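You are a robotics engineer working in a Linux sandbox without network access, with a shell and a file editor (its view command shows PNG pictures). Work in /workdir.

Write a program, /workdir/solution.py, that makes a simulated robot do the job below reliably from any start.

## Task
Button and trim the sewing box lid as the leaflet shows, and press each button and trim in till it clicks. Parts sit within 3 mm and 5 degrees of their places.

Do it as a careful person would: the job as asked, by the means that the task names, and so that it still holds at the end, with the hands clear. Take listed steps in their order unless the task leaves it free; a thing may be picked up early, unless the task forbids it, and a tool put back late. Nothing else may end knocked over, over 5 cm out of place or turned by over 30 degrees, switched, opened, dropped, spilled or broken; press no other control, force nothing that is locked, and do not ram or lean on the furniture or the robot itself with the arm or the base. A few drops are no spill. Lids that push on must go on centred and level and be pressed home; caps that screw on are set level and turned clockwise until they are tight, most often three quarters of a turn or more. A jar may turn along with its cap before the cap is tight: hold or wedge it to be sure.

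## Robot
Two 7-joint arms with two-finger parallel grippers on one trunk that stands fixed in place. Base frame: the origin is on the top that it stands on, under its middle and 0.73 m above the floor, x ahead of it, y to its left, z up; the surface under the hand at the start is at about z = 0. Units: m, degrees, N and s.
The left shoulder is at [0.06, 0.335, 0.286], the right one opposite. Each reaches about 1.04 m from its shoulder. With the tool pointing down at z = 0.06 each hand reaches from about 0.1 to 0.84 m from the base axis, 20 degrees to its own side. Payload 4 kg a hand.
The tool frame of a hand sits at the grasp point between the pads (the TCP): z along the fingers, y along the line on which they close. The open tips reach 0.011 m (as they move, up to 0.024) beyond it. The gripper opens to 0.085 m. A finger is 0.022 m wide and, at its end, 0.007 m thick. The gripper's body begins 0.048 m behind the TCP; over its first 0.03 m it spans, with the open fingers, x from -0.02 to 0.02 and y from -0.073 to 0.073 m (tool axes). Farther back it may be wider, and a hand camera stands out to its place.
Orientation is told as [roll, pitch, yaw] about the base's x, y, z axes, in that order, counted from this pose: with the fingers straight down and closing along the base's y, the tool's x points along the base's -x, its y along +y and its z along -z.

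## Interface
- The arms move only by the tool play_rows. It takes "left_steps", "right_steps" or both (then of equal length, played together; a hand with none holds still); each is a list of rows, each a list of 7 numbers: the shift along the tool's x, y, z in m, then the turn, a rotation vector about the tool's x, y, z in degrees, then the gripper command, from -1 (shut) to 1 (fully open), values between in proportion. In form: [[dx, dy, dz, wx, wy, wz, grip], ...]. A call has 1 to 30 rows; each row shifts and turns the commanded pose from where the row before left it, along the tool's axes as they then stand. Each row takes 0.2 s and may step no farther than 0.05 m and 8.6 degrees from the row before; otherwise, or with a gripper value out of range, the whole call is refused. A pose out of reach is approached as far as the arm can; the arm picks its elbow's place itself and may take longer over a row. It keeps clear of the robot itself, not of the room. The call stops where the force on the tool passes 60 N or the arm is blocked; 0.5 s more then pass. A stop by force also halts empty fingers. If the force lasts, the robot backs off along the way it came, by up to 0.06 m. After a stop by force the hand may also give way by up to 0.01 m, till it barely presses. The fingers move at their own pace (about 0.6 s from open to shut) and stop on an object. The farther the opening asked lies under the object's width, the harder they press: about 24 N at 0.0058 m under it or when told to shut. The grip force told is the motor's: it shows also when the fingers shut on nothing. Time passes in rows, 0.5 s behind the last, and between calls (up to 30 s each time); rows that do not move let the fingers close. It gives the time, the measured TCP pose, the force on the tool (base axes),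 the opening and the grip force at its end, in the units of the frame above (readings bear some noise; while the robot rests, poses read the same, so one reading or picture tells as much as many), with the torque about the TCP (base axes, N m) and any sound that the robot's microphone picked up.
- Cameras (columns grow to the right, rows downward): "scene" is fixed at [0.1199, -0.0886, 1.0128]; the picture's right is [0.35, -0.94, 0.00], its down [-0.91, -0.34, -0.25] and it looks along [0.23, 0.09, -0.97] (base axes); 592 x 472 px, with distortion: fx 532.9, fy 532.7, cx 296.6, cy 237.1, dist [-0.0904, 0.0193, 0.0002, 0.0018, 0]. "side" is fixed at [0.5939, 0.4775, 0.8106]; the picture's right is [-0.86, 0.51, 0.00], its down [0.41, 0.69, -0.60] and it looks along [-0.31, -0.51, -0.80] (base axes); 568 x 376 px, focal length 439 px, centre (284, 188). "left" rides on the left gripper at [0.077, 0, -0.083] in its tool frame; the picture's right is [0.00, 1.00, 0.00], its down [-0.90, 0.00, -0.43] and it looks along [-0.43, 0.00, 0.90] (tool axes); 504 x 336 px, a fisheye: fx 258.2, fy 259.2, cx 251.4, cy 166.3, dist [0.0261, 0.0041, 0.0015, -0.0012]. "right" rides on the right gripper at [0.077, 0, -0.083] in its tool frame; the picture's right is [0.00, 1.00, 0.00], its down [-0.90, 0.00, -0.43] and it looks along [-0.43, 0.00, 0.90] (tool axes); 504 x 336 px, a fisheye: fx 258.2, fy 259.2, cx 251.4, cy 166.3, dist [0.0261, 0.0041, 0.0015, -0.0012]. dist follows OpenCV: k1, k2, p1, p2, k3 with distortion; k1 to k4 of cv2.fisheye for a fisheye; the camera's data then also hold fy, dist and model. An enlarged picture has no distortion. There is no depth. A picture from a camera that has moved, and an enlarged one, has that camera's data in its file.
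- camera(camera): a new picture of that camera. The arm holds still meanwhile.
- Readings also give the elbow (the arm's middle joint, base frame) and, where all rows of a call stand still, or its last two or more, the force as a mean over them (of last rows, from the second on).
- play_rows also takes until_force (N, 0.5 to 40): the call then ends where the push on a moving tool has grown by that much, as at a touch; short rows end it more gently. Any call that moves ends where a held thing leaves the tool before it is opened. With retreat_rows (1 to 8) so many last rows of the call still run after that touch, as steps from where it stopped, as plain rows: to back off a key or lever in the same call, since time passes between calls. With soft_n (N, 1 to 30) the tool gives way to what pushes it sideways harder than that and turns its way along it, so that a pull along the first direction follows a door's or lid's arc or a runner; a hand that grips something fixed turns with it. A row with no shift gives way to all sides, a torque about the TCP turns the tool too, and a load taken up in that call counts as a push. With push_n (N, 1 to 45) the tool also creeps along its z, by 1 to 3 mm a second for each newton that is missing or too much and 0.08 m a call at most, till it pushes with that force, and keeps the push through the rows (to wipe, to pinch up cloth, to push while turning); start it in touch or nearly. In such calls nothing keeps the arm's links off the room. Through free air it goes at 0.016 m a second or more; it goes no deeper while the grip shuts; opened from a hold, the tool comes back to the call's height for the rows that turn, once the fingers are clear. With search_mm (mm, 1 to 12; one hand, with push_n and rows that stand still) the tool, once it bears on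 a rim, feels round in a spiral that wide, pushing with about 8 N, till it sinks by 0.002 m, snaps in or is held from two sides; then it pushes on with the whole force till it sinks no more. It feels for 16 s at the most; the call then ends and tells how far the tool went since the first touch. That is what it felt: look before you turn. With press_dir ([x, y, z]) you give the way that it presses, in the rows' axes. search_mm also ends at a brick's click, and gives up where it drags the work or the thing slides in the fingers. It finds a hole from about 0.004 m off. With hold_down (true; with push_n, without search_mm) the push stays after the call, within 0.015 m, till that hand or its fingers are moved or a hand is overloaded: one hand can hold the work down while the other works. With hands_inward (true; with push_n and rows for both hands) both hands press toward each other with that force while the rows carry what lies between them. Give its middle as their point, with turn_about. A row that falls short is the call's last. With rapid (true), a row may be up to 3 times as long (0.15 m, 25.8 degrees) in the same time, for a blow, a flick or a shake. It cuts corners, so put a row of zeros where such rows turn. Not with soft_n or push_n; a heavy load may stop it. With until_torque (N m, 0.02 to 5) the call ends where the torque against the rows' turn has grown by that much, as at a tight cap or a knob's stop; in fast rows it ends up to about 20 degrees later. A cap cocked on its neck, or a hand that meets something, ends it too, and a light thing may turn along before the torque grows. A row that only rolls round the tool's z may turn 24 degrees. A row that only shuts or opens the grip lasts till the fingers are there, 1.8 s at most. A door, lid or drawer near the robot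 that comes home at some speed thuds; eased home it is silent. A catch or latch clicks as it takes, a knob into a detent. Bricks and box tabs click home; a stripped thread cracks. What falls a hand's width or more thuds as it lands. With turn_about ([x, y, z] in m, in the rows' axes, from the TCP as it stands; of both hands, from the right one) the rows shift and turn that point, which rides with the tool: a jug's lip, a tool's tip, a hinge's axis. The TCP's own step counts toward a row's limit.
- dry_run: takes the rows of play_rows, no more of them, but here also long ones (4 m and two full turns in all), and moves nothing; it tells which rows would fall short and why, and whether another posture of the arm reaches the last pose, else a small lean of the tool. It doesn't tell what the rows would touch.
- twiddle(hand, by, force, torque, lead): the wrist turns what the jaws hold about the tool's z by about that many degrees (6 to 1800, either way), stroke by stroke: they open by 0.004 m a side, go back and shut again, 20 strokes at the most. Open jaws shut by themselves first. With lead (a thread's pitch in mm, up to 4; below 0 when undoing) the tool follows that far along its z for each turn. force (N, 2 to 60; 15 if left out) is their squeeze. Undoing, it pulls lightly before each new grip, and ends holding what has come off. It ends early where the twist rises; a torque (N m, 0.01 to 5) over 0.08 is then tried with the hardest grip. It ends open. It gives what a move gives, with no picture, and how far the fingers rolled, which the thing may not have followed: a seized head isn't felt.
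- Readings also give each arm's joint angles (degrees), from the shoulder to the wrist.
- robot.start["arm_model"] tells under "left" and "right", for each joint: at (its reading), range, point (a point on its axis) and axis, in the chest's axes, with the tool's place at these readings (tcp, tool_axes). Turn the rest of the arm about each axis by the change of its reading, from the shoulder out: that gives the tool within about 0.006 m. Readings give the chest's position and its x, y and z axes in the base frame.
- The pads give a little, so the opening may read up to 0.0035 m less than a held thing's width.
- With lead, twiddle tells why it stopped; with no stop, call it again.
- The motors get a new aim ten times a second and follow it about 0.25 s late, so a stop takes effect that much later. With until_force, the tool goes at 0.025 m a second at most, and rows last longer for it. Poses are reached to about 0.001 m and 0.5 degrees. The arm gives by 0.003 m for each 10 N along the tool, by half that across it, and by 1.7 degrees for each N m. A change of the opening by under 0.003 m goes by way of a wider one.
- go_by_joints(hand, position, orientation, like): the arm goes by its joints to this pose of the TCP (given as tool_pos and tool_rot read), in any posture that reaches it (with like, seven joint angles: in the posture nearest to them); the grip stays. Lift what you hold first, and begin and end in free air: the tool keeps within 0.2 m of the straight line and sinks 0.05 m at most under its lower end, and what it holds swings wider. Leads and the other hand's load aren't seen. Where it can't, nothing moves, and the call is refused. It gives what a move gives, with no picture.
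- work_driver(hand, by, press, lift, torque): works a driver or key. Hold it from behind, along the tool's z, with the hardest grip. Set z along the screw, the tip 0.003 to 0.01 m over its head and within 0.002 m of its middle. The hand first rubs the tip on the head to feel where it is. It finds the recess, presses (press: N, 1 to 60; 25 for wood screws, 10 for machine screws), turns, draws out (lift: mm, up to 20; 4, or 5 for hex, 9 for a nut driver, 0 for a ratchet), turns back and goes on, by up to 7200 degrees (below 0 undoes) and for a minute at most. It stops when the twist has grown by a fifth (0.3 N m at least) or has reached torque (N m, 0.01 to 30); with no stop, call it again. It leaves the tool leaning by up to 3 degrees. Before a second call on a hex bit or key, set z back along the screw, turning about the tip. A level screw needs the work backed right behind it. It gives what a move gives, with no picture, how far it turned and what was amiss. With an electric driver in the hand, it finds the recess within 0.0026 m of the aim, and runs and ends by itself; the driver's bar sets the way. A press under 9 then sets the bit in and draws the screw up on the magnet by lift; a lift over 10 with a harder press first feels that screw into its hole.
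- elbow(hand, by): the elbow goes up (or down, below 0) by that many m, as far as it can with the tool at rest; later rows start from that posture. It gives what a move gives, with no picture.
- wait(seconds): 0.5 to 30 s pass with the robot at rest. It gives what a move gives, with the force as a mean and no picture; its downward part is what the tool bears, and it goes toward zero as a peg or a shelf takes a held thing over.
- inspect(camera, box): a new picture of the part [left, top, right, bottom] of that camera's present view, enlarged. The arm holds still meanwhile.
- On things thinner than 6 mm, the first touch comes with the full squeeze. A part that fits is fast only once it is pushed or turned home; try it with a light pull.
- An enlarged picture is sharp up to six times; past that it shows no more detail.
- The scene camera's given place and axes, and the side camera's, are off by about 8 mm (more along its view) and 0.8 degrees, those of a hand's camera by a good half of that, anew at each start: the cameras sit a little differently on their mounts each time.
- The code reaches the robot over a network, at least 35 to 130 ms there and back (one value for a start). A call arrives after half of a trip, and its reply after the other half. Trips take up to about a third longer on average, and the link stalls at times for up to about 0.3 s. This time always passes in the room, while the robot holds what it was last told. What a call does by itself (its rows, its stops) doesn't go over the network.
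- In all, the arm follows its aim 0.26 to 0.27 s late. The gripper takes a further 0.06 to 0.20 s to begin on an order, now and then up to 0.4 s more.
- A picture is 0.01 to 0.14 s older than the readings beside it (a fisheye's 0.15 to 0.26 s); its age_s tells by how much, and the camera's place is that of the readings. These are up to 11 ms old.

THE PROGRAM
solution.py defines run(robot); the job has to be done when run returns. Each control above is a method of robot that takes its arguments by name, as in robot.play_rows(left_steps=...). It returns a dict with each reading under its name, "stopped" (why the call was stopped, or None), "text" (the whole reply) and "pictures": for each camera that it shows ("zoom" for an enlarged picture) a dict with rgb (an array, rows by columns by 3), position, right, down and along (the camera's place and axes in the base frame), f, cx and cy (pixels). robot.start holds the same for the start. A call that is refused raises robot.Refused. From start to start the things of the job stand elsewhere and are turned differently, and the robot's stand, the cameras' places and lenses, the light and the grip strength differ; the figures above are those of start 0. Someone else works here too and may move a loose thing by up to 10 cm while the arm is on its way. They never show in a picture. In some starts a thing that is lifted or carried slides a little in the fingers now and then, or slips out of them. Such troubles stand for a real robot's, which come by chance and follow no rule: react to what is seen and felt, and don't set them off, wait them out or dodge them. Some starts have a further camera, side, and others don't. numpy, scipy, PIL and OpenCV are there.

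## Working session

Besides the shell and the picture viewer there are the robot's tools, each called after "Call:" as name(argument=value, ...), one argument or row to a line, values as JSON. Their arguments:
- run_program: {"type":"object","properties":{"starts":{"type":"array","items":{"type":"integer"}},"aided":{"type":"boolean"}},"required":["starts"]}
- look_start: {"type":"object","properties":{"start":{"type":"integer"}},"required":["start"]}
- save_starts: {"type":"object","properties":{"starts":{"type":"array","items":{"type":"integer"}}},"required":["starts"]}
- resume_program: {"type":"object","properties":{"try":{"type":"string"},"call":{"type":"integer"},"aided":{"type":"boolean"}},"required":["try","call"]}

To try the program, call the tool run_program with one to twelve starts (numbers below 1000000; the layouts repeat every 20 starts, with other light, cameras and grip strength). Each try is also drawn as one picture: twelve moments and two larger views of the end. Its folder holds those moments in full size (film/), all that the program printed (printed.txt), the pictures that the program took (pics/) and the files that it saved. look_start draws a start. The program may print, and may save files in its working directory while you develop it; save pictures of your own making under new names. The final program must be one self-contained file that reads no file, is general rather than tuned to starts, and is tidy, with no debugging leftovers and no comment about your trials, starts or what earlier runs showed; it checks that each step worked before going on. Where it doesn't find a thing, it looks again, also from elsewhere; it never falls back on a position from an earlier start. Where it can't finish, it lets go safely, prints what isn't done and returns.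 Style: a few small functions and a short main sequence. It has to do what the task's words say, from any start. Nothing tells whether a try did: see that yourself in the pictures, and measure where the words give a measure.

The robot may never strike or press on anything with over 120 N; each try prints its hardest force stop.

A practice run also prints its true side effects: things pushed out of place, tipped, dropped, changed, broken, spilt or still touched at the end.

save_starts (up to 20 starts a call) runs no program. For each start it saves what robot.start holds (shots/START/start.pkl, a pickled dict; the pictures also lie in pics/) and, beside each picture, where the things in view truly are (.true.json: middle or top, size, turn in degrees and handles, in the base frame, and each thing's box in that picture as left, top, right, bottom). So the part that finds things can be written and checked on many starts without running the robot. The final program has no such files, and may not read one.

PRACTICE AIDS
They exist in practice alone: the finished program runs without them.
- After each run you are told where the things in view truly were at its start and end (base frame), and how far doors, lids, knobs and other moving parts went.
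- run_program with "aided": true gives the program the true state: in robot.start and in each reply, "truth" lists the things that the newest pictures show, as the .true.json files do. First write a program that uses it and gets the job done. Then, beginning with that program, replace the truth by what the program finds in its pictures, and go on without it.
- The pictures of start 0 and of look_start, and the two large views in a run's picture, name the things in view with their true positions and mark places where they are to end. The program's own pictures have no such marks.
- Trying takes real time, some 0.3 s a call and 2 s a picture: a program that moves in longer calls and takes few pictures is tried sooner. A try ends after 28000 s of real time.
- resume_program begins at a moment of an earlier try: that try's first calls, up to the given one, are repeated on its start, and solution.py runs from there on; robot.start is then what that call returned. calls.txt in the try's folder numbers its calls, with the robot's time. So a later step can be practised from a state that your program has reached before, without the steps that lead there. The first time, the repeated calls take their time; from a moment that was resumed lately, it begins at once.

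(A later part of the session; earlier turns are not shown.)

View /workdir/dev/a.png

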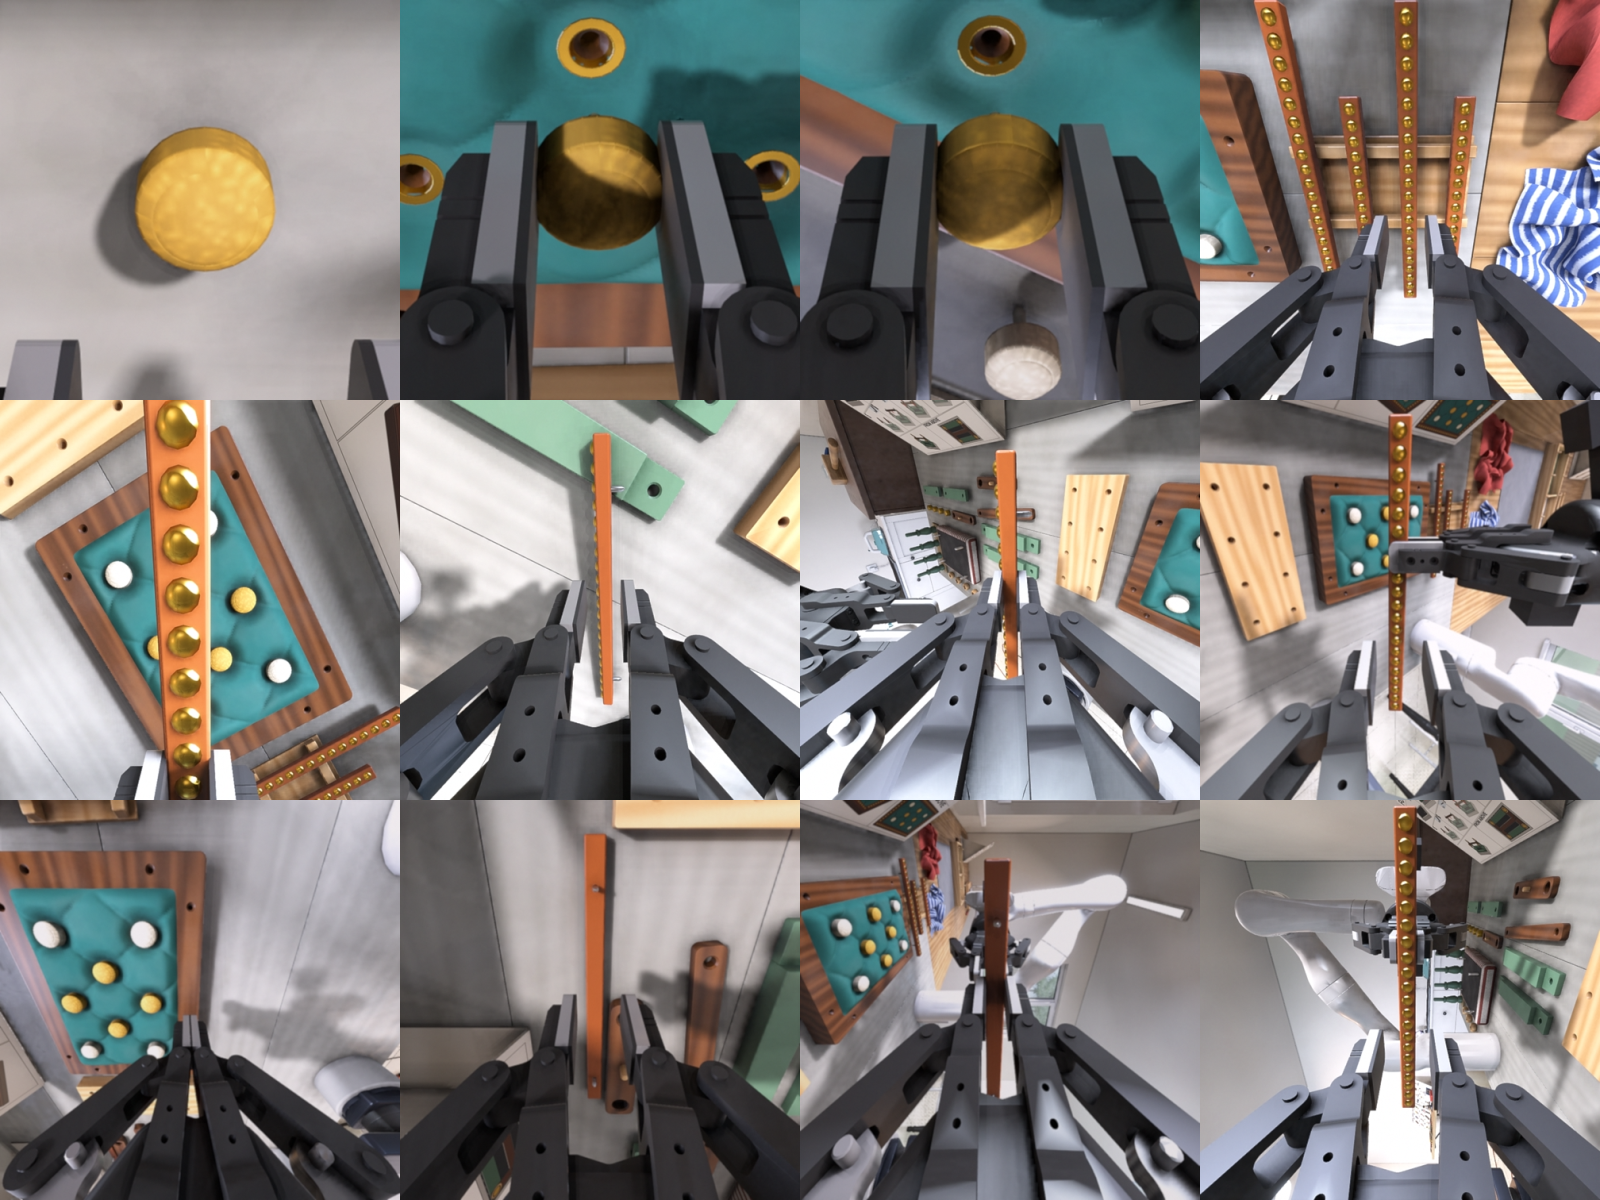

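```bash
cd /workdir && ls src dev runs && wc -l src/*.py
```

```text
dev:
a.png
b.png
ba.py
build.sh
cal.pkl
data.py
e1.py
e2.py
e3.py
e4.py
e5.py
env.py
lib0.py
m0.png
m12.png
m16.png
m4.png
m8.png
meas.py
mont.py
montage.py
obs.pkl
rec.py
t_cal.py
t_cal2.py
t_fit.py
t_marg.py
t_sight.py
truth.py

runs:
002_start0
003_start0
004_start0
005_start0
006_start4
007_start0
007_start1
007_start5
007_start7
008_start23
008_start28
008_start29
008_start30
008_start32
008_start33
008_start34
008_start36
008_start38
008_start39
009_start11
009_start18
009_start6

src:
a_geometry.py
b_parts.py
c_picture.py
d_lid.py
e_find.py
f_arm.py
g_bench.py
h_handle.py
m_main.py
  111 src/a_geometry.py
   48 src/b_parts.py
  105 src/c_picture.py
   61 src/d_lid.py
  132 src/e_find.py
  208 src/f_arm.py
  168 src/g_bench.py
  243 src/h_handle.py
   35 src/m_main.py
 1111 total
```

```bash
cd /workdir && cat src/a_*.py src/b_*.py src/c_*.py src/d_*.py
```

```text
"""Buttons and trims the sewing box lid in the leaflet's order.

Poses are 4 x 4 matrices in the base frame. A part's frame sits in the middle
of its underside, with z along its pins and, for a trim, x along its length.
"""
import itertools
from contextlib import suppress

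import cv2
import numpy as np
from numpy.linalg import inv, norm
from scipy import ndimage
from scipy.optimize import least_squares
from scipy.spatial import ConvexHull
from scipy.spatial.transform import Rotation

MM = 0.001
X, Y, Z = np.eye(3)
DOWN = np.diag([-1.0, 1.0, -1.0, 1.0])


class Setback(Exception):
    """A step did not work; the job goes on from a fresh look."""


# ---------------------------------------------------------------- geometry

def unit(v):
    return v / np.maximum(norm(v, axis=-1, keepdims=True), 1e-12)


def angle(a, b):
    return np.degrees(np.arccos(np.clip(unit(a) @ unit(b), -1, 1)))


def shift(v):
    pose = np.eye(4)
    pose[:len(v), 3] = v
    return pose


def turn(degrees):
    """The rotation by a rotation vector in degrees."""
    pose = np.eye(4)
    pose[:3, :3] = cv2.Rodrigues(np.radians(degrees))[0]
    return pose


def swing(a, b):
    """The shortest rotation that takes direction a to b."""
    return turn(unit(np.cross(a, b)) * angle(a, b))


def about(point, rotation):
    return shift(point) @ rotation @ shift(-point)


def facing(point, eye):
    """A pose at the point whose z looks at the eye."""
    return shift(point) @ swing(Z, eye - point + 1e-6 * X)


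def rotvec(pose):
    return Rotation.from_matrix(pose[:3, :3]).as_rotvec(degrees=True)


def flat(x, y, yaw):
    return shift([x, y]) @ turn(Z * yaw)


def apply(pose, points):
    return points @ pose[:3, :3].T + pose[:3, 3]


def heading(degrees):
    return turn(Z * degrees)[:3, 0]


def slant(azimuth, degrees):
    """The direction that leans by so many degrees from straight up toward the azimuth."""
    return turn(heading(azimuth + 90) * degrees)[:3, 2]


def yaw_of(direction):
    return np.degrees(np.arctan2(direction[1], direction[0]))


def grid(xs, ys, zs):
    """All combinations of coordinates given in mm, as points in m."""
    return np.array(list(itertools.product(xs, ys, zs)), float) * MM


def rings(profile, count):
    """Points on circles about z, each given as (radius, z) in mm."""
    around = np.linspace(0, 2 * np.pi, count, endpoint=False)
    return np.array([(r * np.cos(a), r * np.sin(a), z) for r, z in profile for a in around]) * MM


def solid(points):
    return np.unique(ConvexHull(points).equations.round(6), axis=0)


def clearance(points, solids):
    """How far the nearest of the points keeps from the convex solids."""
    return min((points @ s[:, :3].T + s[:, 3]).max(1).min() for s in solids)


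def is_hidden(point, eye, solids):
    return clearance(np.linspace(point, eye, 100), solids) < 8 * MM


# ---------------------------------------------------------------- the kit

class Kind:
    """A kind of part: a convex body, its pins, and marks whose outlines show in pictures."""

    def __init__(self, name, body, tips, marks):
        self.name, self.body, self.tips = name, body, tips
        self.size, self.extremes = np.ptp(body, axis=0), np.vstack([body, tips])
        self.is_button = len(tips) == 1
        pin = rings([(1.9, -tips[0, 2] / MM), (1.9, -2), (1, 0)], 8)
        self.marks = marks + [pin + tip for tip in tips]

    def middle(self, pose):
        return apply(pose, -Z * self.size[2] / 2)


def button(colour):
    profile = [(9.8, 0), (10.8, -1.2), (10.8, -9.3), (8.2, -11.6), (3.5, -13)]
    creases = [rings([(10.7, -1)], 32), rings([(10.6, -9.3)], 32)]
    return Kind(f"{colour} button", rings(profile, 32), grid([0], [0], [14]), creases)


def trim(name, half, pin, pitch):
    faces = [grid([-half, half], [-7, 7], [z]) for z in (0, -10)]
    heads = [rings([(4.3, -10.2)], 12) + X * i * pitch * MM for i in (-5, 0, 5)]
    return Kind(f"{name} trim", np.vstack(faces), grid([-pin, pin], [0], [9]), faces + heads)


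YELLOW, CREAM = button("yellow"), button("cream")
LONG, SHORT = trim("long", 123, 92, 11.58), trim("short", 73.8, 50, 11.08)


class Seat:
    """The place of one part, in the lid's frame."""

    def __init__(self, kind, x, y, yaw=0):
        self.kind, self.done = kind, False
        self.pose = shift(np.array([x, y, 28 if kind.is_button else 26]) * MM) @ turn(Z * yaw) @ DOWN
        self.holes = apply(self.pose, kind.tips * [1, 1, 0])


def leaflet_steps():
    return [[Seat(YELLOW, x, y) for x, y in ((0, -42), (0, 42), (-35, 0), (35, 0))],
            [Seat(CREAM, x, y) for x in (-70, 70) for y in (-42, 42)],
            [Seat(LONG, 0, y) for y in (-83, 83)],
            [Seat(SHORT, x, 0, 90) for x in (-118, 118)]]


# ---------------------------------------------------------------- pictures

def shades(rgb):
    """Log brightness and the log ratios R/G and G/B, which shadows leave as they are."""
    r, g, b = cv2.split(np.log(cv2.GaussianBlur(np.float32(rgb), (0, 0), 1) + 3))
    return np.dstack([(r + g) / 2, r - g, g - b])


def ramp(image, zero, one):
    return np.float32(np.clip((image - zero) / (one - zero), 0, 1))


class Picture:
    def __init__(self, data):
        self.rgb = data["rgb"]
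        self.pose = shift(data["position"])
        self.pose[:3, :3] = np.column_stack([data["right"], data["down"], data["along"]])
        self.focal = np.array([data["f"], data.get("fy", data["f"])])
        self.centre = np.array([data["cx"], data["cy"]]) - 0.5
        self.model, self.dist = data.get("model"), data.get("dist")
        tints, self.cast = shades(self.rgb[::3, ::3]).reshape(-1, 3) * [0, 1, 1], np.zeros(3)
        for spread in (0.2, 0.12, 0.08):
            self.cast = np.median([self.cast, *tints[norm(tints - self.cast, axis=1) < spread][::5]], 0)

    @property
    def eye(self):
        return self.pose[:3, 3]

    def project(self, points):
        q = (points - self.eye) @ self.pose[:3, :3]
        xy = q[..., :2] / np.maximum(q[..., 2:], 1e-3)
        r = np.maximum(norm(xy, axis=-1, keepdims=True), 1e-9)
        if self.model:
            t = np.arctan(r) if self.model == "fisheye" else r
            xy = xy * t / r * (1 + self.dist[0] * t ** 2 + self.dist[1] * t ** 4)
        return xy * self.focal + self.centre


class Camera:
    """Whoever knows better where the camera is corrects view.pose; enlarged pictures follow it."""

    def __init__(self, robot, name):
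        self.robot, self.name = robot, name
        self.view = Picture(robot.camera(camera=name)["pictures"][name])

    def zoom(self, point, radius):
        """An enlarged picture of what lies within radius of the point."""
        rim = apply(facing(point, self.view.eye), rings([(radius / MM, 0)], 16))
        pixels = np.clip(self.view.project(rim), 0, self.view.rgb.shape[1::-1])
        if np.ptp(pixels, axis=0).min() < 12:
            raise Setback(f"the {self.name} camera does not see that place")
        box = [int(v) for v in (*pixels.min(0), *pixels.max(0))]
        picture = Picture(self.robot.inspect(camera=self.name, box=box)["pictures"]["zoom"])
        picture.pose = self.view.pose
        return picture


class Patch:
    """A square of a picture, redrawn true to scale in the xy plane of a pose."""

    def __init__(self, picture, pose, reach, step):
        self.eye, self.pose, self.step, self.middle = picture.eye, pose, step, round(reach / step)
        self.points = self.place(np.dstack(np.meshgrid(*[np.arange(2 * self.middle + 1)] * 2)))
        pixels = np.float32(picture.project(self.points))
        self.seen = ((pixels > 0) & (pixels + 1 < picture.rgb.shape[1::-1])).all(-1)
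        rgb = cv2.remap(np.float32(picture.rgb), pixels, None, cv2.INTER_LINEAR, None, cv2.BORDER_REPLICATE)
        self.light, self.red, self.yellow = cv2.split(np.float32(shades(rgb) - picture.cast))

    def place(self, pixels):
        return ((pixels - self.middle) * self.step) @ self.pose[:3, :2].T + self.pose[:3, 3]

    def pixels(self, points):
        eye, points = apply(inv(self.pose), self.eye), apply(inv(self.pose), points)
        return (eye + (points - eye) * eye[2] / (eye[2] - points[..., 2:]))[..., :2] / self.step + self.middle

    def disc(self, radius):
        ticks = np.arange(-int(radius / self.step), int(radius / self.step) + 1)
        return np.uint8(np.hypot(ticks, ticks[:, None]) < radius / self.step)

    def spots(self, mask, radius):
        """For each pixel, how well the mask there makes a lone disc, up to 1."""
        inner, outer = self.disc(radius), self.disc(1.5 * radius)
        within, around = (cv2.filter2D(np.float32(mask * self.seen), -1, np.float32(d)) for d in (inner, outer))
        return within / inner.sum() - (around - within) / (outer.sum() - inner.sum())

    def peak(self, image):
        weights = np.maximum(image - 0.7 * image.max(), 0) + 1e-12
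        return np.tensordot(weights, self.points) / weights.sum()

    def rectangles(self, mask):
        """Pose, length, width and filled share of the rectangle round each region."""
        for contour in cv2.findContours(np.uint8(mask & self.seen), cv2.RETR_EXTERNAL, cv2.CHAIN_APPROX_SIMPLE)[0]:
            middle, (a, b), yaw = cv2.minAreaRect(contour)
            if min(a, b) > 3:
                pose = shift(self.place(np.array(middle))) @ turn(Z * (yaw + 90 * (b > a)))
                yield pose, max(a, b) * self.step, min(a, b) * self.step, cv2.contourArea(contour) / (a * b)

    def edges(self):
        """Complex numbers: up to 1 in size on any clear edge, at twice the angle of its normal."""
        slopes = [weight * (cv2.Sobel(channel, cv2.CV_32F, 1, 0) + 1j * cv2.Sobel(channel, cv2.CV_32F, 0, 1))
                  for weight, channel in ((1, self.light), (4, self.red), (4, self.yellow))]
        strongest = ndimage.maximum_filter(sum(abs(s) ** 2 for s in slopes), 7)
        return sum(s ** 2 for s in slopes) / (strongest + 0.1) * self.seen


# ---------------------------------------------------------------- the lid in pictures

def find_pad(picture, around):
    """A rough pose of the lid, from its teal pad."""
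    patch = Patch(picture, shift([*around[:2], 30 * MM]), 0.5, 1.5 * MM)
    for pose, length, width, filled in patch.rectangles(patch.red < -0.35):
        if abs(length - 0.206) < 0.018 and abs(width - 0.136) < 0.014 and filled > 0.75:
            return flat(*pose[:2, 3], yaw_of(pose[:, 0]) % 180)
    raise Setback("the lid is not in view")


def find_holes(picture, lid, seats):
    """Each open hole as its place on the lid and its line of sight in the camera's axes."""
    for seat in seats:
        radius = 7.5 * MM if seat.kind.is_button else 3.6 * MM
        for hole in seat.holes:
            patch = Patch(picture, lid @ shift(hole), radius + 6 * MM, 0.3 * MM)
            brass, dark = ramp(patch.red, -0.5, -0.1), ramp(np.median(patch.light) - patch.light, 0.05, 0.35)
            score = patch.spots(brass if seat.kind.is_button else dark, radius)
            found = patch.peak(score)
            if score.max() > 0.55 and norm(found - patch.pose[:3, 3]) < 6 * MM:
                yield hole, apply(inv(picture.pose), found)


def fit_lid(pictures, around, seats):
    """The lid's pose and, from several pictures, the error of their camera's mount."""
    rough = [find_pad(picture, around) for picture in pictures]
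    found = [(p.pose, *hole) for p, lid in zip(pictures, rough) for hole in find_holes(p, lid, seats)]
    if len(found) < max(2 * len(pictures), 2):
        raise Setback("the lid's holes are not in view")
    cameras, holes, sights = map(np.array, zip(*found))

    def poses(x):
        return rough[-1] @ flat(x[0] * MM, x[1] * MM, x[2]), shift(x[3:6] * MM) @ turn(x[6:])

    def misses(x):
        lid, error = poses(x)
        seen = ((inv(cameras @ error) @ lid) @ np.c_[holes, np.ones(len(holes))][..., None])[:, :3, 0]
        return np.r_[np.cross(seen, unit(sights)).ravel() / MM, x[3:] * (0.01 if len(pictures) > 1 else 1000)]

    fit = least_squares(misses, np.zeros(9), loss="soft_l1", f_scale=0.2)
    if np.median(abs(fit.fun[:-6])) > 0.5:
        raise Setback("the lid's holes do not agree")
    return poses(fit.x)


def find_leaflet(picture, lid):
    """The leaflet's stand, its neighbour and the wall as solids, from the two big drawings of the lid."""
    patch = Patch(picture, shift([*lid[:2, 3], 60 * MM]), 0.6, 2 * MM)
    drawings = [(length * width, pose[:3, 3]) for pose, length, width, _ in patch.rectangles(patch.red < -0.25)
                if 0.07 < length < 0.17 and width > 0.025]
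    for (_, a), (_, b) in itertools.combinations(sorted(drawings, key=lambda drawing: -drawing[0]), 2):
        if abs(norm(b - a) - 0.152) < 0.012:
            right, left = sorted([a, b], key=lambda middle: middle[1])
            stand = flat(*right[:2], yaw_of(left - right) - 87.5) @ shift([-35 * MM, 125 * MM])
            shapes = [np.vstack([grid([0, 193], ends, [0]), grid([152], ends, [267])])
                      for ends in ([-213, 213], [420, 900])] + [grid([215, 400], [-900, 900], [0, 900])]
            return [solid(apply(stand, shape)) for shape in shapes]
    raise Setback("the leaflet is not in view")
```

```bash
cd /workdir && cat src/e_*.py src/f_*.py
```

```text
# ---------------------------------------------------------------- parts in pictures

def greyness(patch):
    return ramp(np.hypot(patch.red - 0.03, patch.yellow - 0.04), 0.2, 0.13) * patch.seen


def coloured(patch, kind):
    """From 0 to 1, how well each pixel has the colour of that kind of part."""
    if kind is YELLOW:
        return ramp(patch.yellow - patch.red, 0.2, 0.35) * ramp(patch.red, 0, 0.1)
    if kind is CREAM:
        return greyness(patch)
    vivid = ramp(patch.red + patch.yellow / 2, 0.5, 0.72)
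    under_glare = 0.6 * ramp(patch.red - patch.yellow / 2, 0.15, 0.23)
    return np.maximum(vivid, under_glare) * ramp(patch.yellow - patch.red / 4, -0.03, 0.03)


def button_sightings(patch, kind):
    mask = coloured(patch, kind)
    if kind is CREAM:  # a little lighter and warmer than the grey table round it
        tone, blur = patch.light + 2 * (patch.red + patch.yellow), 15 * MM / patch.step
        table = ndimage.gaussian_filter(tone * mask, blur) / (ndimage.gaussian_filter(mask, blur) + 1e-6)
        mask = mask * ramp(tone - table, 0.03, 0.2)
    return patch.spots(mask, 10.5 * MM), np.zeros(mask.shape)


def trim_sightings(patch, kind):
    """For each pixel, how well a bar of the trim's size is centred there, and at which yaw."""
    def moved(image, distance, axis):
        return np.roll(image, round(distance / patch.step), axis)

    mask, length, scores = coloured(patch, kind) * patch.seen, kind.size[0], []
    for yaw in range(0, 180, 2):
        upright = cv2.getRotationMatrix2D((patch.middle, patch.middle), yaw, 1)
        band = cv2.blur(cv2.warpAffine(mask, upright, mask.shape), [round(s * MM / patch.step) | 1 for s in (24, 7)])
        ridge = band - (moved(band, 14 * MM, 0) + moved(band, -14 * MM, 0)) / 2
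        along = [moved(ridge, d, 1) for d in np.linspace(-1, 1, 9) * (length / 2 - 12 * MM)]
        beyond = [moved(ridge, side * (length / 2 + 14 * MM), 1) for side in (-1, 1)]
        score = np.mean(along, 0) - np.std(along, 0) - np.max(beyond, 0).clip(0)
        scores.append(cv2.warpAffine(score, upright, mask.shape, flags=cv2.WARP_INVERSE_MAP))
    return np.max(scores, 0), 2.0 * np.argmax(scores, 0)


def sightings(picture, kind, around, reach):
    """(score, rough pose of its middle) for whatever looks like such a part, the best first."""
    patch = Patch(picture, shift(around), reach + kind.size[0] / 2, 1 * MM if kind.is_button else 1.5 * MM)
    scores, yaws = (button_sightings if kind.is_button else trim_sightings)(patch, kind)
    found = []
    while scores.max() > 0.3:
        best = np.unravel_index(scores.argmax(), scores.shape)
        found.append((scores[best], shift(patch.points[best]) @ turn(Z * yaws[best]) @ DOWN))
        scores[(abs(apply(inv(found[-1][1]), patch.points)) < kind.size / 2 + 6 * MM).all(-1)] = 0
    return found


class Outline:
    """The edges in one picture, to be matched with a part's outline."""

    def __init__(self, picture, kind, middle):
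        self.kind = kind
        self.patch = Patch(picture, facing(middle, picture.eye), kind.size[0] / 2 + 35 * MM,
                           0.3 * MM if kind.is_button else 0.45 * MM)
        self.edges, self.colour = self.patch.edges(), ramp(coloured(self.patch, kind), -0.3, 0.6)

    def trace(self, corners):
        """Points round a convex shape's silhouette, their pixels and their outward normals."""
        corners = corners[cv2.convexHull(np.float32(self.patch.pixels(corners)), returnPoints=False)[:, 0]]
        following = np.roll(corners, -1, 0)
        sides = (self.patch.pixels(following) - self.patch.pixels(corners)) @ [1, 1j]
        counts = np.r_[0, np.cumsum((abs(sides) * self.patch.step / (2 * MM)) ** 0.7)]
        side, share = np.divmod(np.interp(np.arange(0.5, counts[-1]), counts, range(len(counts))), 1)
        side = side.astype(int)
        points = corners[side] + (following - corners)[side] * share[:, None]
        return points, self.patch.pixels(points) @ [1, 1j], -1j * sides[side] / abs(sides[side])

    def visible(self, pose):
        """The traces of the body and of the marks that it does not hide."""
        traces = [self.trace(apply(pose, self.kind.body))]
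        _, rim, outward = traces[0]
        from_below = (self.patch.eye - pose[:3, 3]) @ pose[:3, 2] > 0
        for mark in self.kind.marks:
            trace = self.trace(apply(pose, mark))
            outside = ((trace[1][:, None] - rim) / outward).real.max(1)
            shown = (abs(outside) if from_below == (mark[0, 2] > -5 * MM) else outside) > 2
            traces.append([part[shown] for part in trace])
        return *map(np.concatenate, zip(*traces)), len(rim)

    def match(self, pose, reach):
        """For each outline point: how a twist moves it, how far off its edge is and how clear that is."""
        def read(image, pixels):
            return ndimage.map_coordinates(image, [pixels.imag, pixels.real], order=1)

        points, pixels, normals, rim = self.visible(pose)
        offsets = np.linspace(-2, 2, 25) * reach
        probes = pixels[:, None] + normals[:, None] * offsets / self.patch.step
        clear = (read(self.edges, probes) / normals[:, None] ** 2).real * np.exp(-(offsets / reach) ** 2 / 2)
        clear[:rim] *= read(self.colour, (probes - 3 * normals[:, None])[:rim])
        across = np.array([(self.patch.pixels(points + axis * self.patch.step) @ [1, 1j] - pixels) / normals
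                           for axis in (X, Y, Z)]).real.T
        moves = np.c_[across, np.cross(points - self.kind.middle(pose), across)]
        return moves, offsets[clear.argmax(1)], clear.max(1).clip(0)


def refine(outlines, pose, reaches):
    """Draws the pose to the edges near its outlines; returns how well they match, and the pose."""
    kind = outlines[0].kind
    for reach in np.array(reaches) * MM:
        moves, offsets, clear = map(np.concatenate, zip(*(outline.match(pose, reach) for outline in outlines)))
        twist = np.zeros(6)
        for _ in range(3):
            weighted = moves.T * clear / (1 + ((offsets - moves @ twist) * 2 / reach) ** 2)
            twist = np.linalg.solve(weighted @ moves + np.diag([0.1] * 3 + [1e-5] * 3), weighted @ offsets)
        pose = shift(twist[:3]) @ about(kind.middle(pose), turn(np.degrees(twist[3:]))) @ pose
    pierces_table = apply(pose, kind.tips)[:, 2].min() < -5 * MM
    return (clear - 0.25).sum() * MM / kind.size[:2].sum() / len(outlines) - 0.05 * pierces_table, pose


def fit_part(pictures, kind, sighting):
    """The best match and its pose, of all ways to lie along the first picture's line of sight."""
    eye, middle = pictures[0].eye, sighting[:3, 3]
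    outlines = [Outline(picture, kind, middle) for picture in pictures]
    if kind.is_button:
        ways = [turn(heading(a) * lean) for lean in (0, 60, 115, 180) for a in range(0, 360, 60 if lean % 180 else 360)]
    else:
        ways = [shift(X * along * MM) @ turn(X * roll) for along in (-6, 0, 6) for roll in (0, 90, 180, 270)]
    fits = [(0, shift((eye - middle) * (z - middle[2]) / (eye - middle)[2]) @ sighting @ way
             @ shift(Z * kind.size[2] / 2)) for z in np.arange(7, 50, 8) * MM for way in ways]
    for reaches, kept in (((4, 3, 2), 10), ((2, 1.5, 1, 1, 0.7), 3), ((0.7, 0.5, 0.5, 0.5, 0.4), 1)):
        fits = sorted((refine(outlines, pose, reaches) for _, pose in fits), key=lambda fit: -fit[0])[:kept]
    return fits[0]


# ---------------------------------------------------------------- arms

SHOULDER = np.array([0.06, 0.335, 0.286])
UPPER_ARM, FOREARM, WRIST = 0.4208, 0.3143, 0.3095
FULL_OPENING = 85 * MM
TIP = 24 * MM  # how far the fingertips reach beyond the TCP
CRUISE = 0.33  # a height at which the hand clears the leaflets
PARKED = np.array([-40, 5, 0, 100, 0, 75])
FINGER = np.vstack([
    grid(np.linspace(-11, 11, 5), [0, 7], [24, 20]), grid([-11, 0, 11], [0, 7], [14, 7, 0, -7]),
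    grid([-8, 0, 8], [13], [17, 5, -7]), grid([-17, 0, 17], [0, 15, 31], [-16, -30])])
HAND_BODY = np.vstack([
    grid([-20, 0, 20], [-68, -45, 45, 68], [-55, -76]),
    grid([-55, -40], [-16, 0, 16], [-78, -98, -117]),
    grid([66], [-16, 16], [-90]), grid([89], [-16, 0, 16], [-80]), grid([99], [-16, 0, 16], [-102]),
    grid([50, 80], [-45, 0, 45], [-138, -160]),
    rings([(39, z) for z in range(-98, -220, -30)] + [(48, z) for z in range(-240, -350, -35)], 12)])
TRUNK = [solid(rings([(50, 0), (50, 60)], 12)),
         solid(grid([-120, 80], [-29, 29], [82, 108])),
         solid(np.vstack([grid([-20, 20], [-20, 20], [60]), grid([-140, -80], [-20, 20], [700])])),
         *(solid(rings([(55, 0), (55, 340)], 12) + SHOULDER * [1, side, 0]) for side in (1, -1))]


def finger_points(opening):
    one = FINGER + Y * opening / 2
    return np.vstack([one, one * [1, -1, 1]])


class Arm:
    """One arm with its gripper and camera."""

    def __init__(self, robot, name, obstacles):
        self.robot, self.name, self.obstacles = robot, name, obstacles
        self.mirror = np.diag([1.0, 1.0 if name == "left" else -1.0, 1.0, 1.0])
        self.opening = FULL_OPENING
        self.kind, self.hold = None, None  # what it holds, and that part's pose in the tool frame
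        self.sounds = ""
        self.rest()
        self.camera = Camera(robot, name)
        self.mount = inv(self.pose) @ self.camera.view.pose

    def read(self, reply):
        name = self.name
        self.pose = shift(reply[f"{name}_tool_pos"])
        self.pose[:3, :3] = Rotation.from_euler("xyz", reply[f"{name}_tool_rot"], degrees=True).as_matrix()
        self.pose = self.pose @ DOWN
        self.joints = np.array(reply[f"{name}_joint angles"])
        self.force = np.array(reply[f"{name}_ft_force"])
        self.width = reply[f"{name}_gripper_width"]
        self.sounds += str(reply.get("heard", ""))
        if self.kind and self.width < 1.5 * MM:
            lost, self.kind = self.kind, None
            raise Setback(f"the {lost.name} slipped out of the fingers")
        return reply["stopped"]

    def rest(self):
        self.read(self.robot.wait(seconds=0.5))

    def posture(self, pose):
        """Joint angles for the pose with the elbow up, or None if out of reach."""
        pose = self.mirror @ pose @ self.mirror
        wrist = apply(pose, -WRIST * Z) - SHOULDER
        span = norm(wrist)
        if not 0.27 < span < 0.715:
            return None
        azimuth = np.degrees(np.arctan2(wrist[1], wrist[0]))
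        lift = np.degrees(np.arccos((UPPER_ARM ** 2 + span ** 2 - FOREARM ** 2) / (2 * UPPER_ARM * span)))
        bend = np.degrees(np.arccos((span ** 2 - UPPER_ARM ** 2 - FOREARM ** 2) / (2 * UPPER_ARM * FOREARM)))
        lean = angle(wrist, Z) - lift
        hand = (turn(Z * azimuth) @ turn(Y * (lean + bend))).T @ pose
        roll = (np.degrees(np.arctan2(hand[1, 2], hand[0, 2])) + 180) % 360 - 180
        if abs(roll) > 125:
            roll -= 180 * np.sign(roll)
        hand = turn(-Z * roll) @ hand
        pitch = np.degrees(np.arctan2(hand[0, 2], hand[2, 2]))
        spin = np.degrees(np.arctan2(-hand[1, 0], -hand[1, 1]))
        if abs(azimuth) > 110 or abs(pitch) > 110 or abs(spin) > 165:
            return None
        return np.array([-azimuth, lean, 0, bend, roll, pitch, spin])

    def pose_at(self, joints):
        a, b, c, d, e, f, g = joints
        chain = (shift(SHOULDER) @ turn(-Z * a) @ turn(Y * b) @ turn(Z * c) @ shift(UPPER_ARM * Z) @ turn(Y * d)
                 @ turn(Z * e) @ shift(FOREARM * Z) @ turn(Y * f) @ turn(Z * (g - 180)) @ shift(WRIST * Z))
        return self.mirror @ chain @ self.mirror

    def effort(self, pose):
        """Degrees that the busiest joint turns on the way to the pose."""
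        joints = self.posture(pose)
        return np.inf if joints is None else np.abs(joints - self.joints).max()

    def room(self, pose):
        """Free space round the hand and its load, above all that lies on the table."""
        load = [apply(self.hold, self.kind.extremes)] if self.kind else []
        points = apply(pose, np.vstack([HAND_BODY, finger_points(self.width), *load]))
        return min(clearance(points, self.obstacles), points[:, 2].min() - 45 * MM)

    def is_clear(self, start, goal):
        ends = min(self.room(self.pose_at(start)), self.room(self.pose_at(goal)), 25 * MM)
        return all(self.room(self.pose_at(q)) > ends - 4 * MM for q in np.linspace(start, goal, 25))

    def by_joints(self, pose):
        joints = self.posture(pose)
        if joints is None:
            raise Setback("out of reach")
        angles = Rotation.from_matrix((pose @ DOWN)[:3, :3]).as_euler("xyz", degrees=True)
        try:
            stopped = self.read(self.robot.go_by_joints(
                hand=self.name, position=pose[:3, 3].tolist(), orientation=angles.tolist(), like=joints.tolist()))
        except self.robot.Refused as refusal:
            stopped = str(refusal)
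        if stopped:
            raise Setback(stopped)

    def travel(self, pose):
        """Goes to the pose through free air, by way of higher places if need be."""
        def detours(end):
            inward = X * (np.clip(end[0, 3], 0.22, 0.42) - end[0, 3])
            steps = (0.05 * Z, 0.05 * Z + inward, (CRUISE - end[2, 3]) * Z)
            return [[]] + [[shift(step) @ end] for step in steps]

        routes = [a + b + [pose] for a in detours(self.pose) for b in detours(pose)]
        for route in sorted(routes, key=len):
            postures = [self.joints] + [self.posture(p) for p in route]
            if all(q is not None for q in postures) and all(map(self.is_clear, postures, postures[1:])):
                for stop in route:
                    self.by_joints(stop)
                return
        raise Setback("no free way")

    @property
    def is_parked(self):
        return np.abs(PARKED - self.joints[:6]).max() < 20

    def park(self):
        if not self.is_parked:
            self.travel(self.pose_at([*PARKED, np.clip(self.joints[6], -60, 60)]))

    @property
    def grip_order(self):
        return float(2 * self.opening / FULL_OPENING - 1)

    def play(self, steps, **options):
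        rows = [[*map(float, step), self.grip_order] for step in steps]
        return self.read(self.robot.play_rows(**{f"{self.name}_steps": rows}, **options))

    def line(self, pose, step=20 * MM, **options):
        """Moves straight to the pose; returns why it stopped early, if it did."""
        change = inv(self.pose) @ pose
        way, spin = change[:3, 3], rotvec(change)
        count = int(min(max(norm(way) / step, norm(spin) / 6), 27)) + 1
        steps = [[*apply(turn(-spin * i / count), way / count), *(spin / count)] for i in range(count)]
        return self.play(steps + [[0] * 6] * 2, **options)

    def can_reach(self, pose):
        """Whether the robot itself finds the straight way to the pose in reach."""
        change = inv(self.pose) @ pose
        row = [*change[:3, 3].tolist(), *rotvec(change).tolist(), self.grip_order]
        return "every row is in reach" in self.robot.dry_run(**{f"{self.name}_steps": [row]})["text"]

    def settle(self, pose, **options):
        """Moves straight to the pose and corrects what the arm misses."""
        for _ in range(4):
            stopped = self.line(pose, **options)
            if stopped or norm((self.pose - pose)[:3, 3]) < 0.7 * MM:
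                return stopped
        return None

    def rise(self, height=105 * MM):
        if self.pose[2, 3] < height:
            self.line(shift(Z * (height - self.pose[2, 3])) @ self.pose, step=10 * MM)

    def jaws(self, opening):
        self.opening = opening
        self.play([[0] * 6])

    def zoom(self, point, radius):
        self.camera.view.pose = self.pose @ self.mount
        return self.camera.zoom(point, radius)

    def viewpoints(self, point, radius, direction, distance, yaws=range(0, 360, 15)):
        """Poses, as upright as can be, from which the camera sees the point past the fingers."""
        spread = min(np.degrees(np.arctan(radius / distance)), 23)
        for yaw in yaws:
            upright = turn(Z * yaw) @ DOWN
            x, y, z = sight = apply(upright.T, -direction)
            ahead = np.clip(np.degrees(np.arctan2(-x, z)), spread - 10.5, 35.5 - spread)
            aside = np.clip(np.degrees(np.arcsin(y)), spread - 40, 40 - spread)
            attitude = upright @ swing(apply(turn(-Y * ahead) @ turn(-X * aside), Z), sight)
            pose = shift(point + direction * distance) @ attitude @ shift(-self.mount[:3, 3])
            if self.posture(pose) is not None and self.room(pose) > 25 * MM:
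                yield pose

    def look(self, point, radius, direction=Z, distances=(0.3, 0.36, 0.42), **options):
        """A picture of the point from the given direction, or None if the arm can't get there."""
        for distance in distances:
            if is_hidden(point, point + direction * distance, self.obstacles):
                break
            for pose in sorted(self.viewpoints(point, radius, direction, distance, **options), key=self.effort)[:3]:
                try:
                    self.travel(pose)
                except Setback:
                    continue
                self.rest()
                return self.zoom(point, radius)
        return None
```

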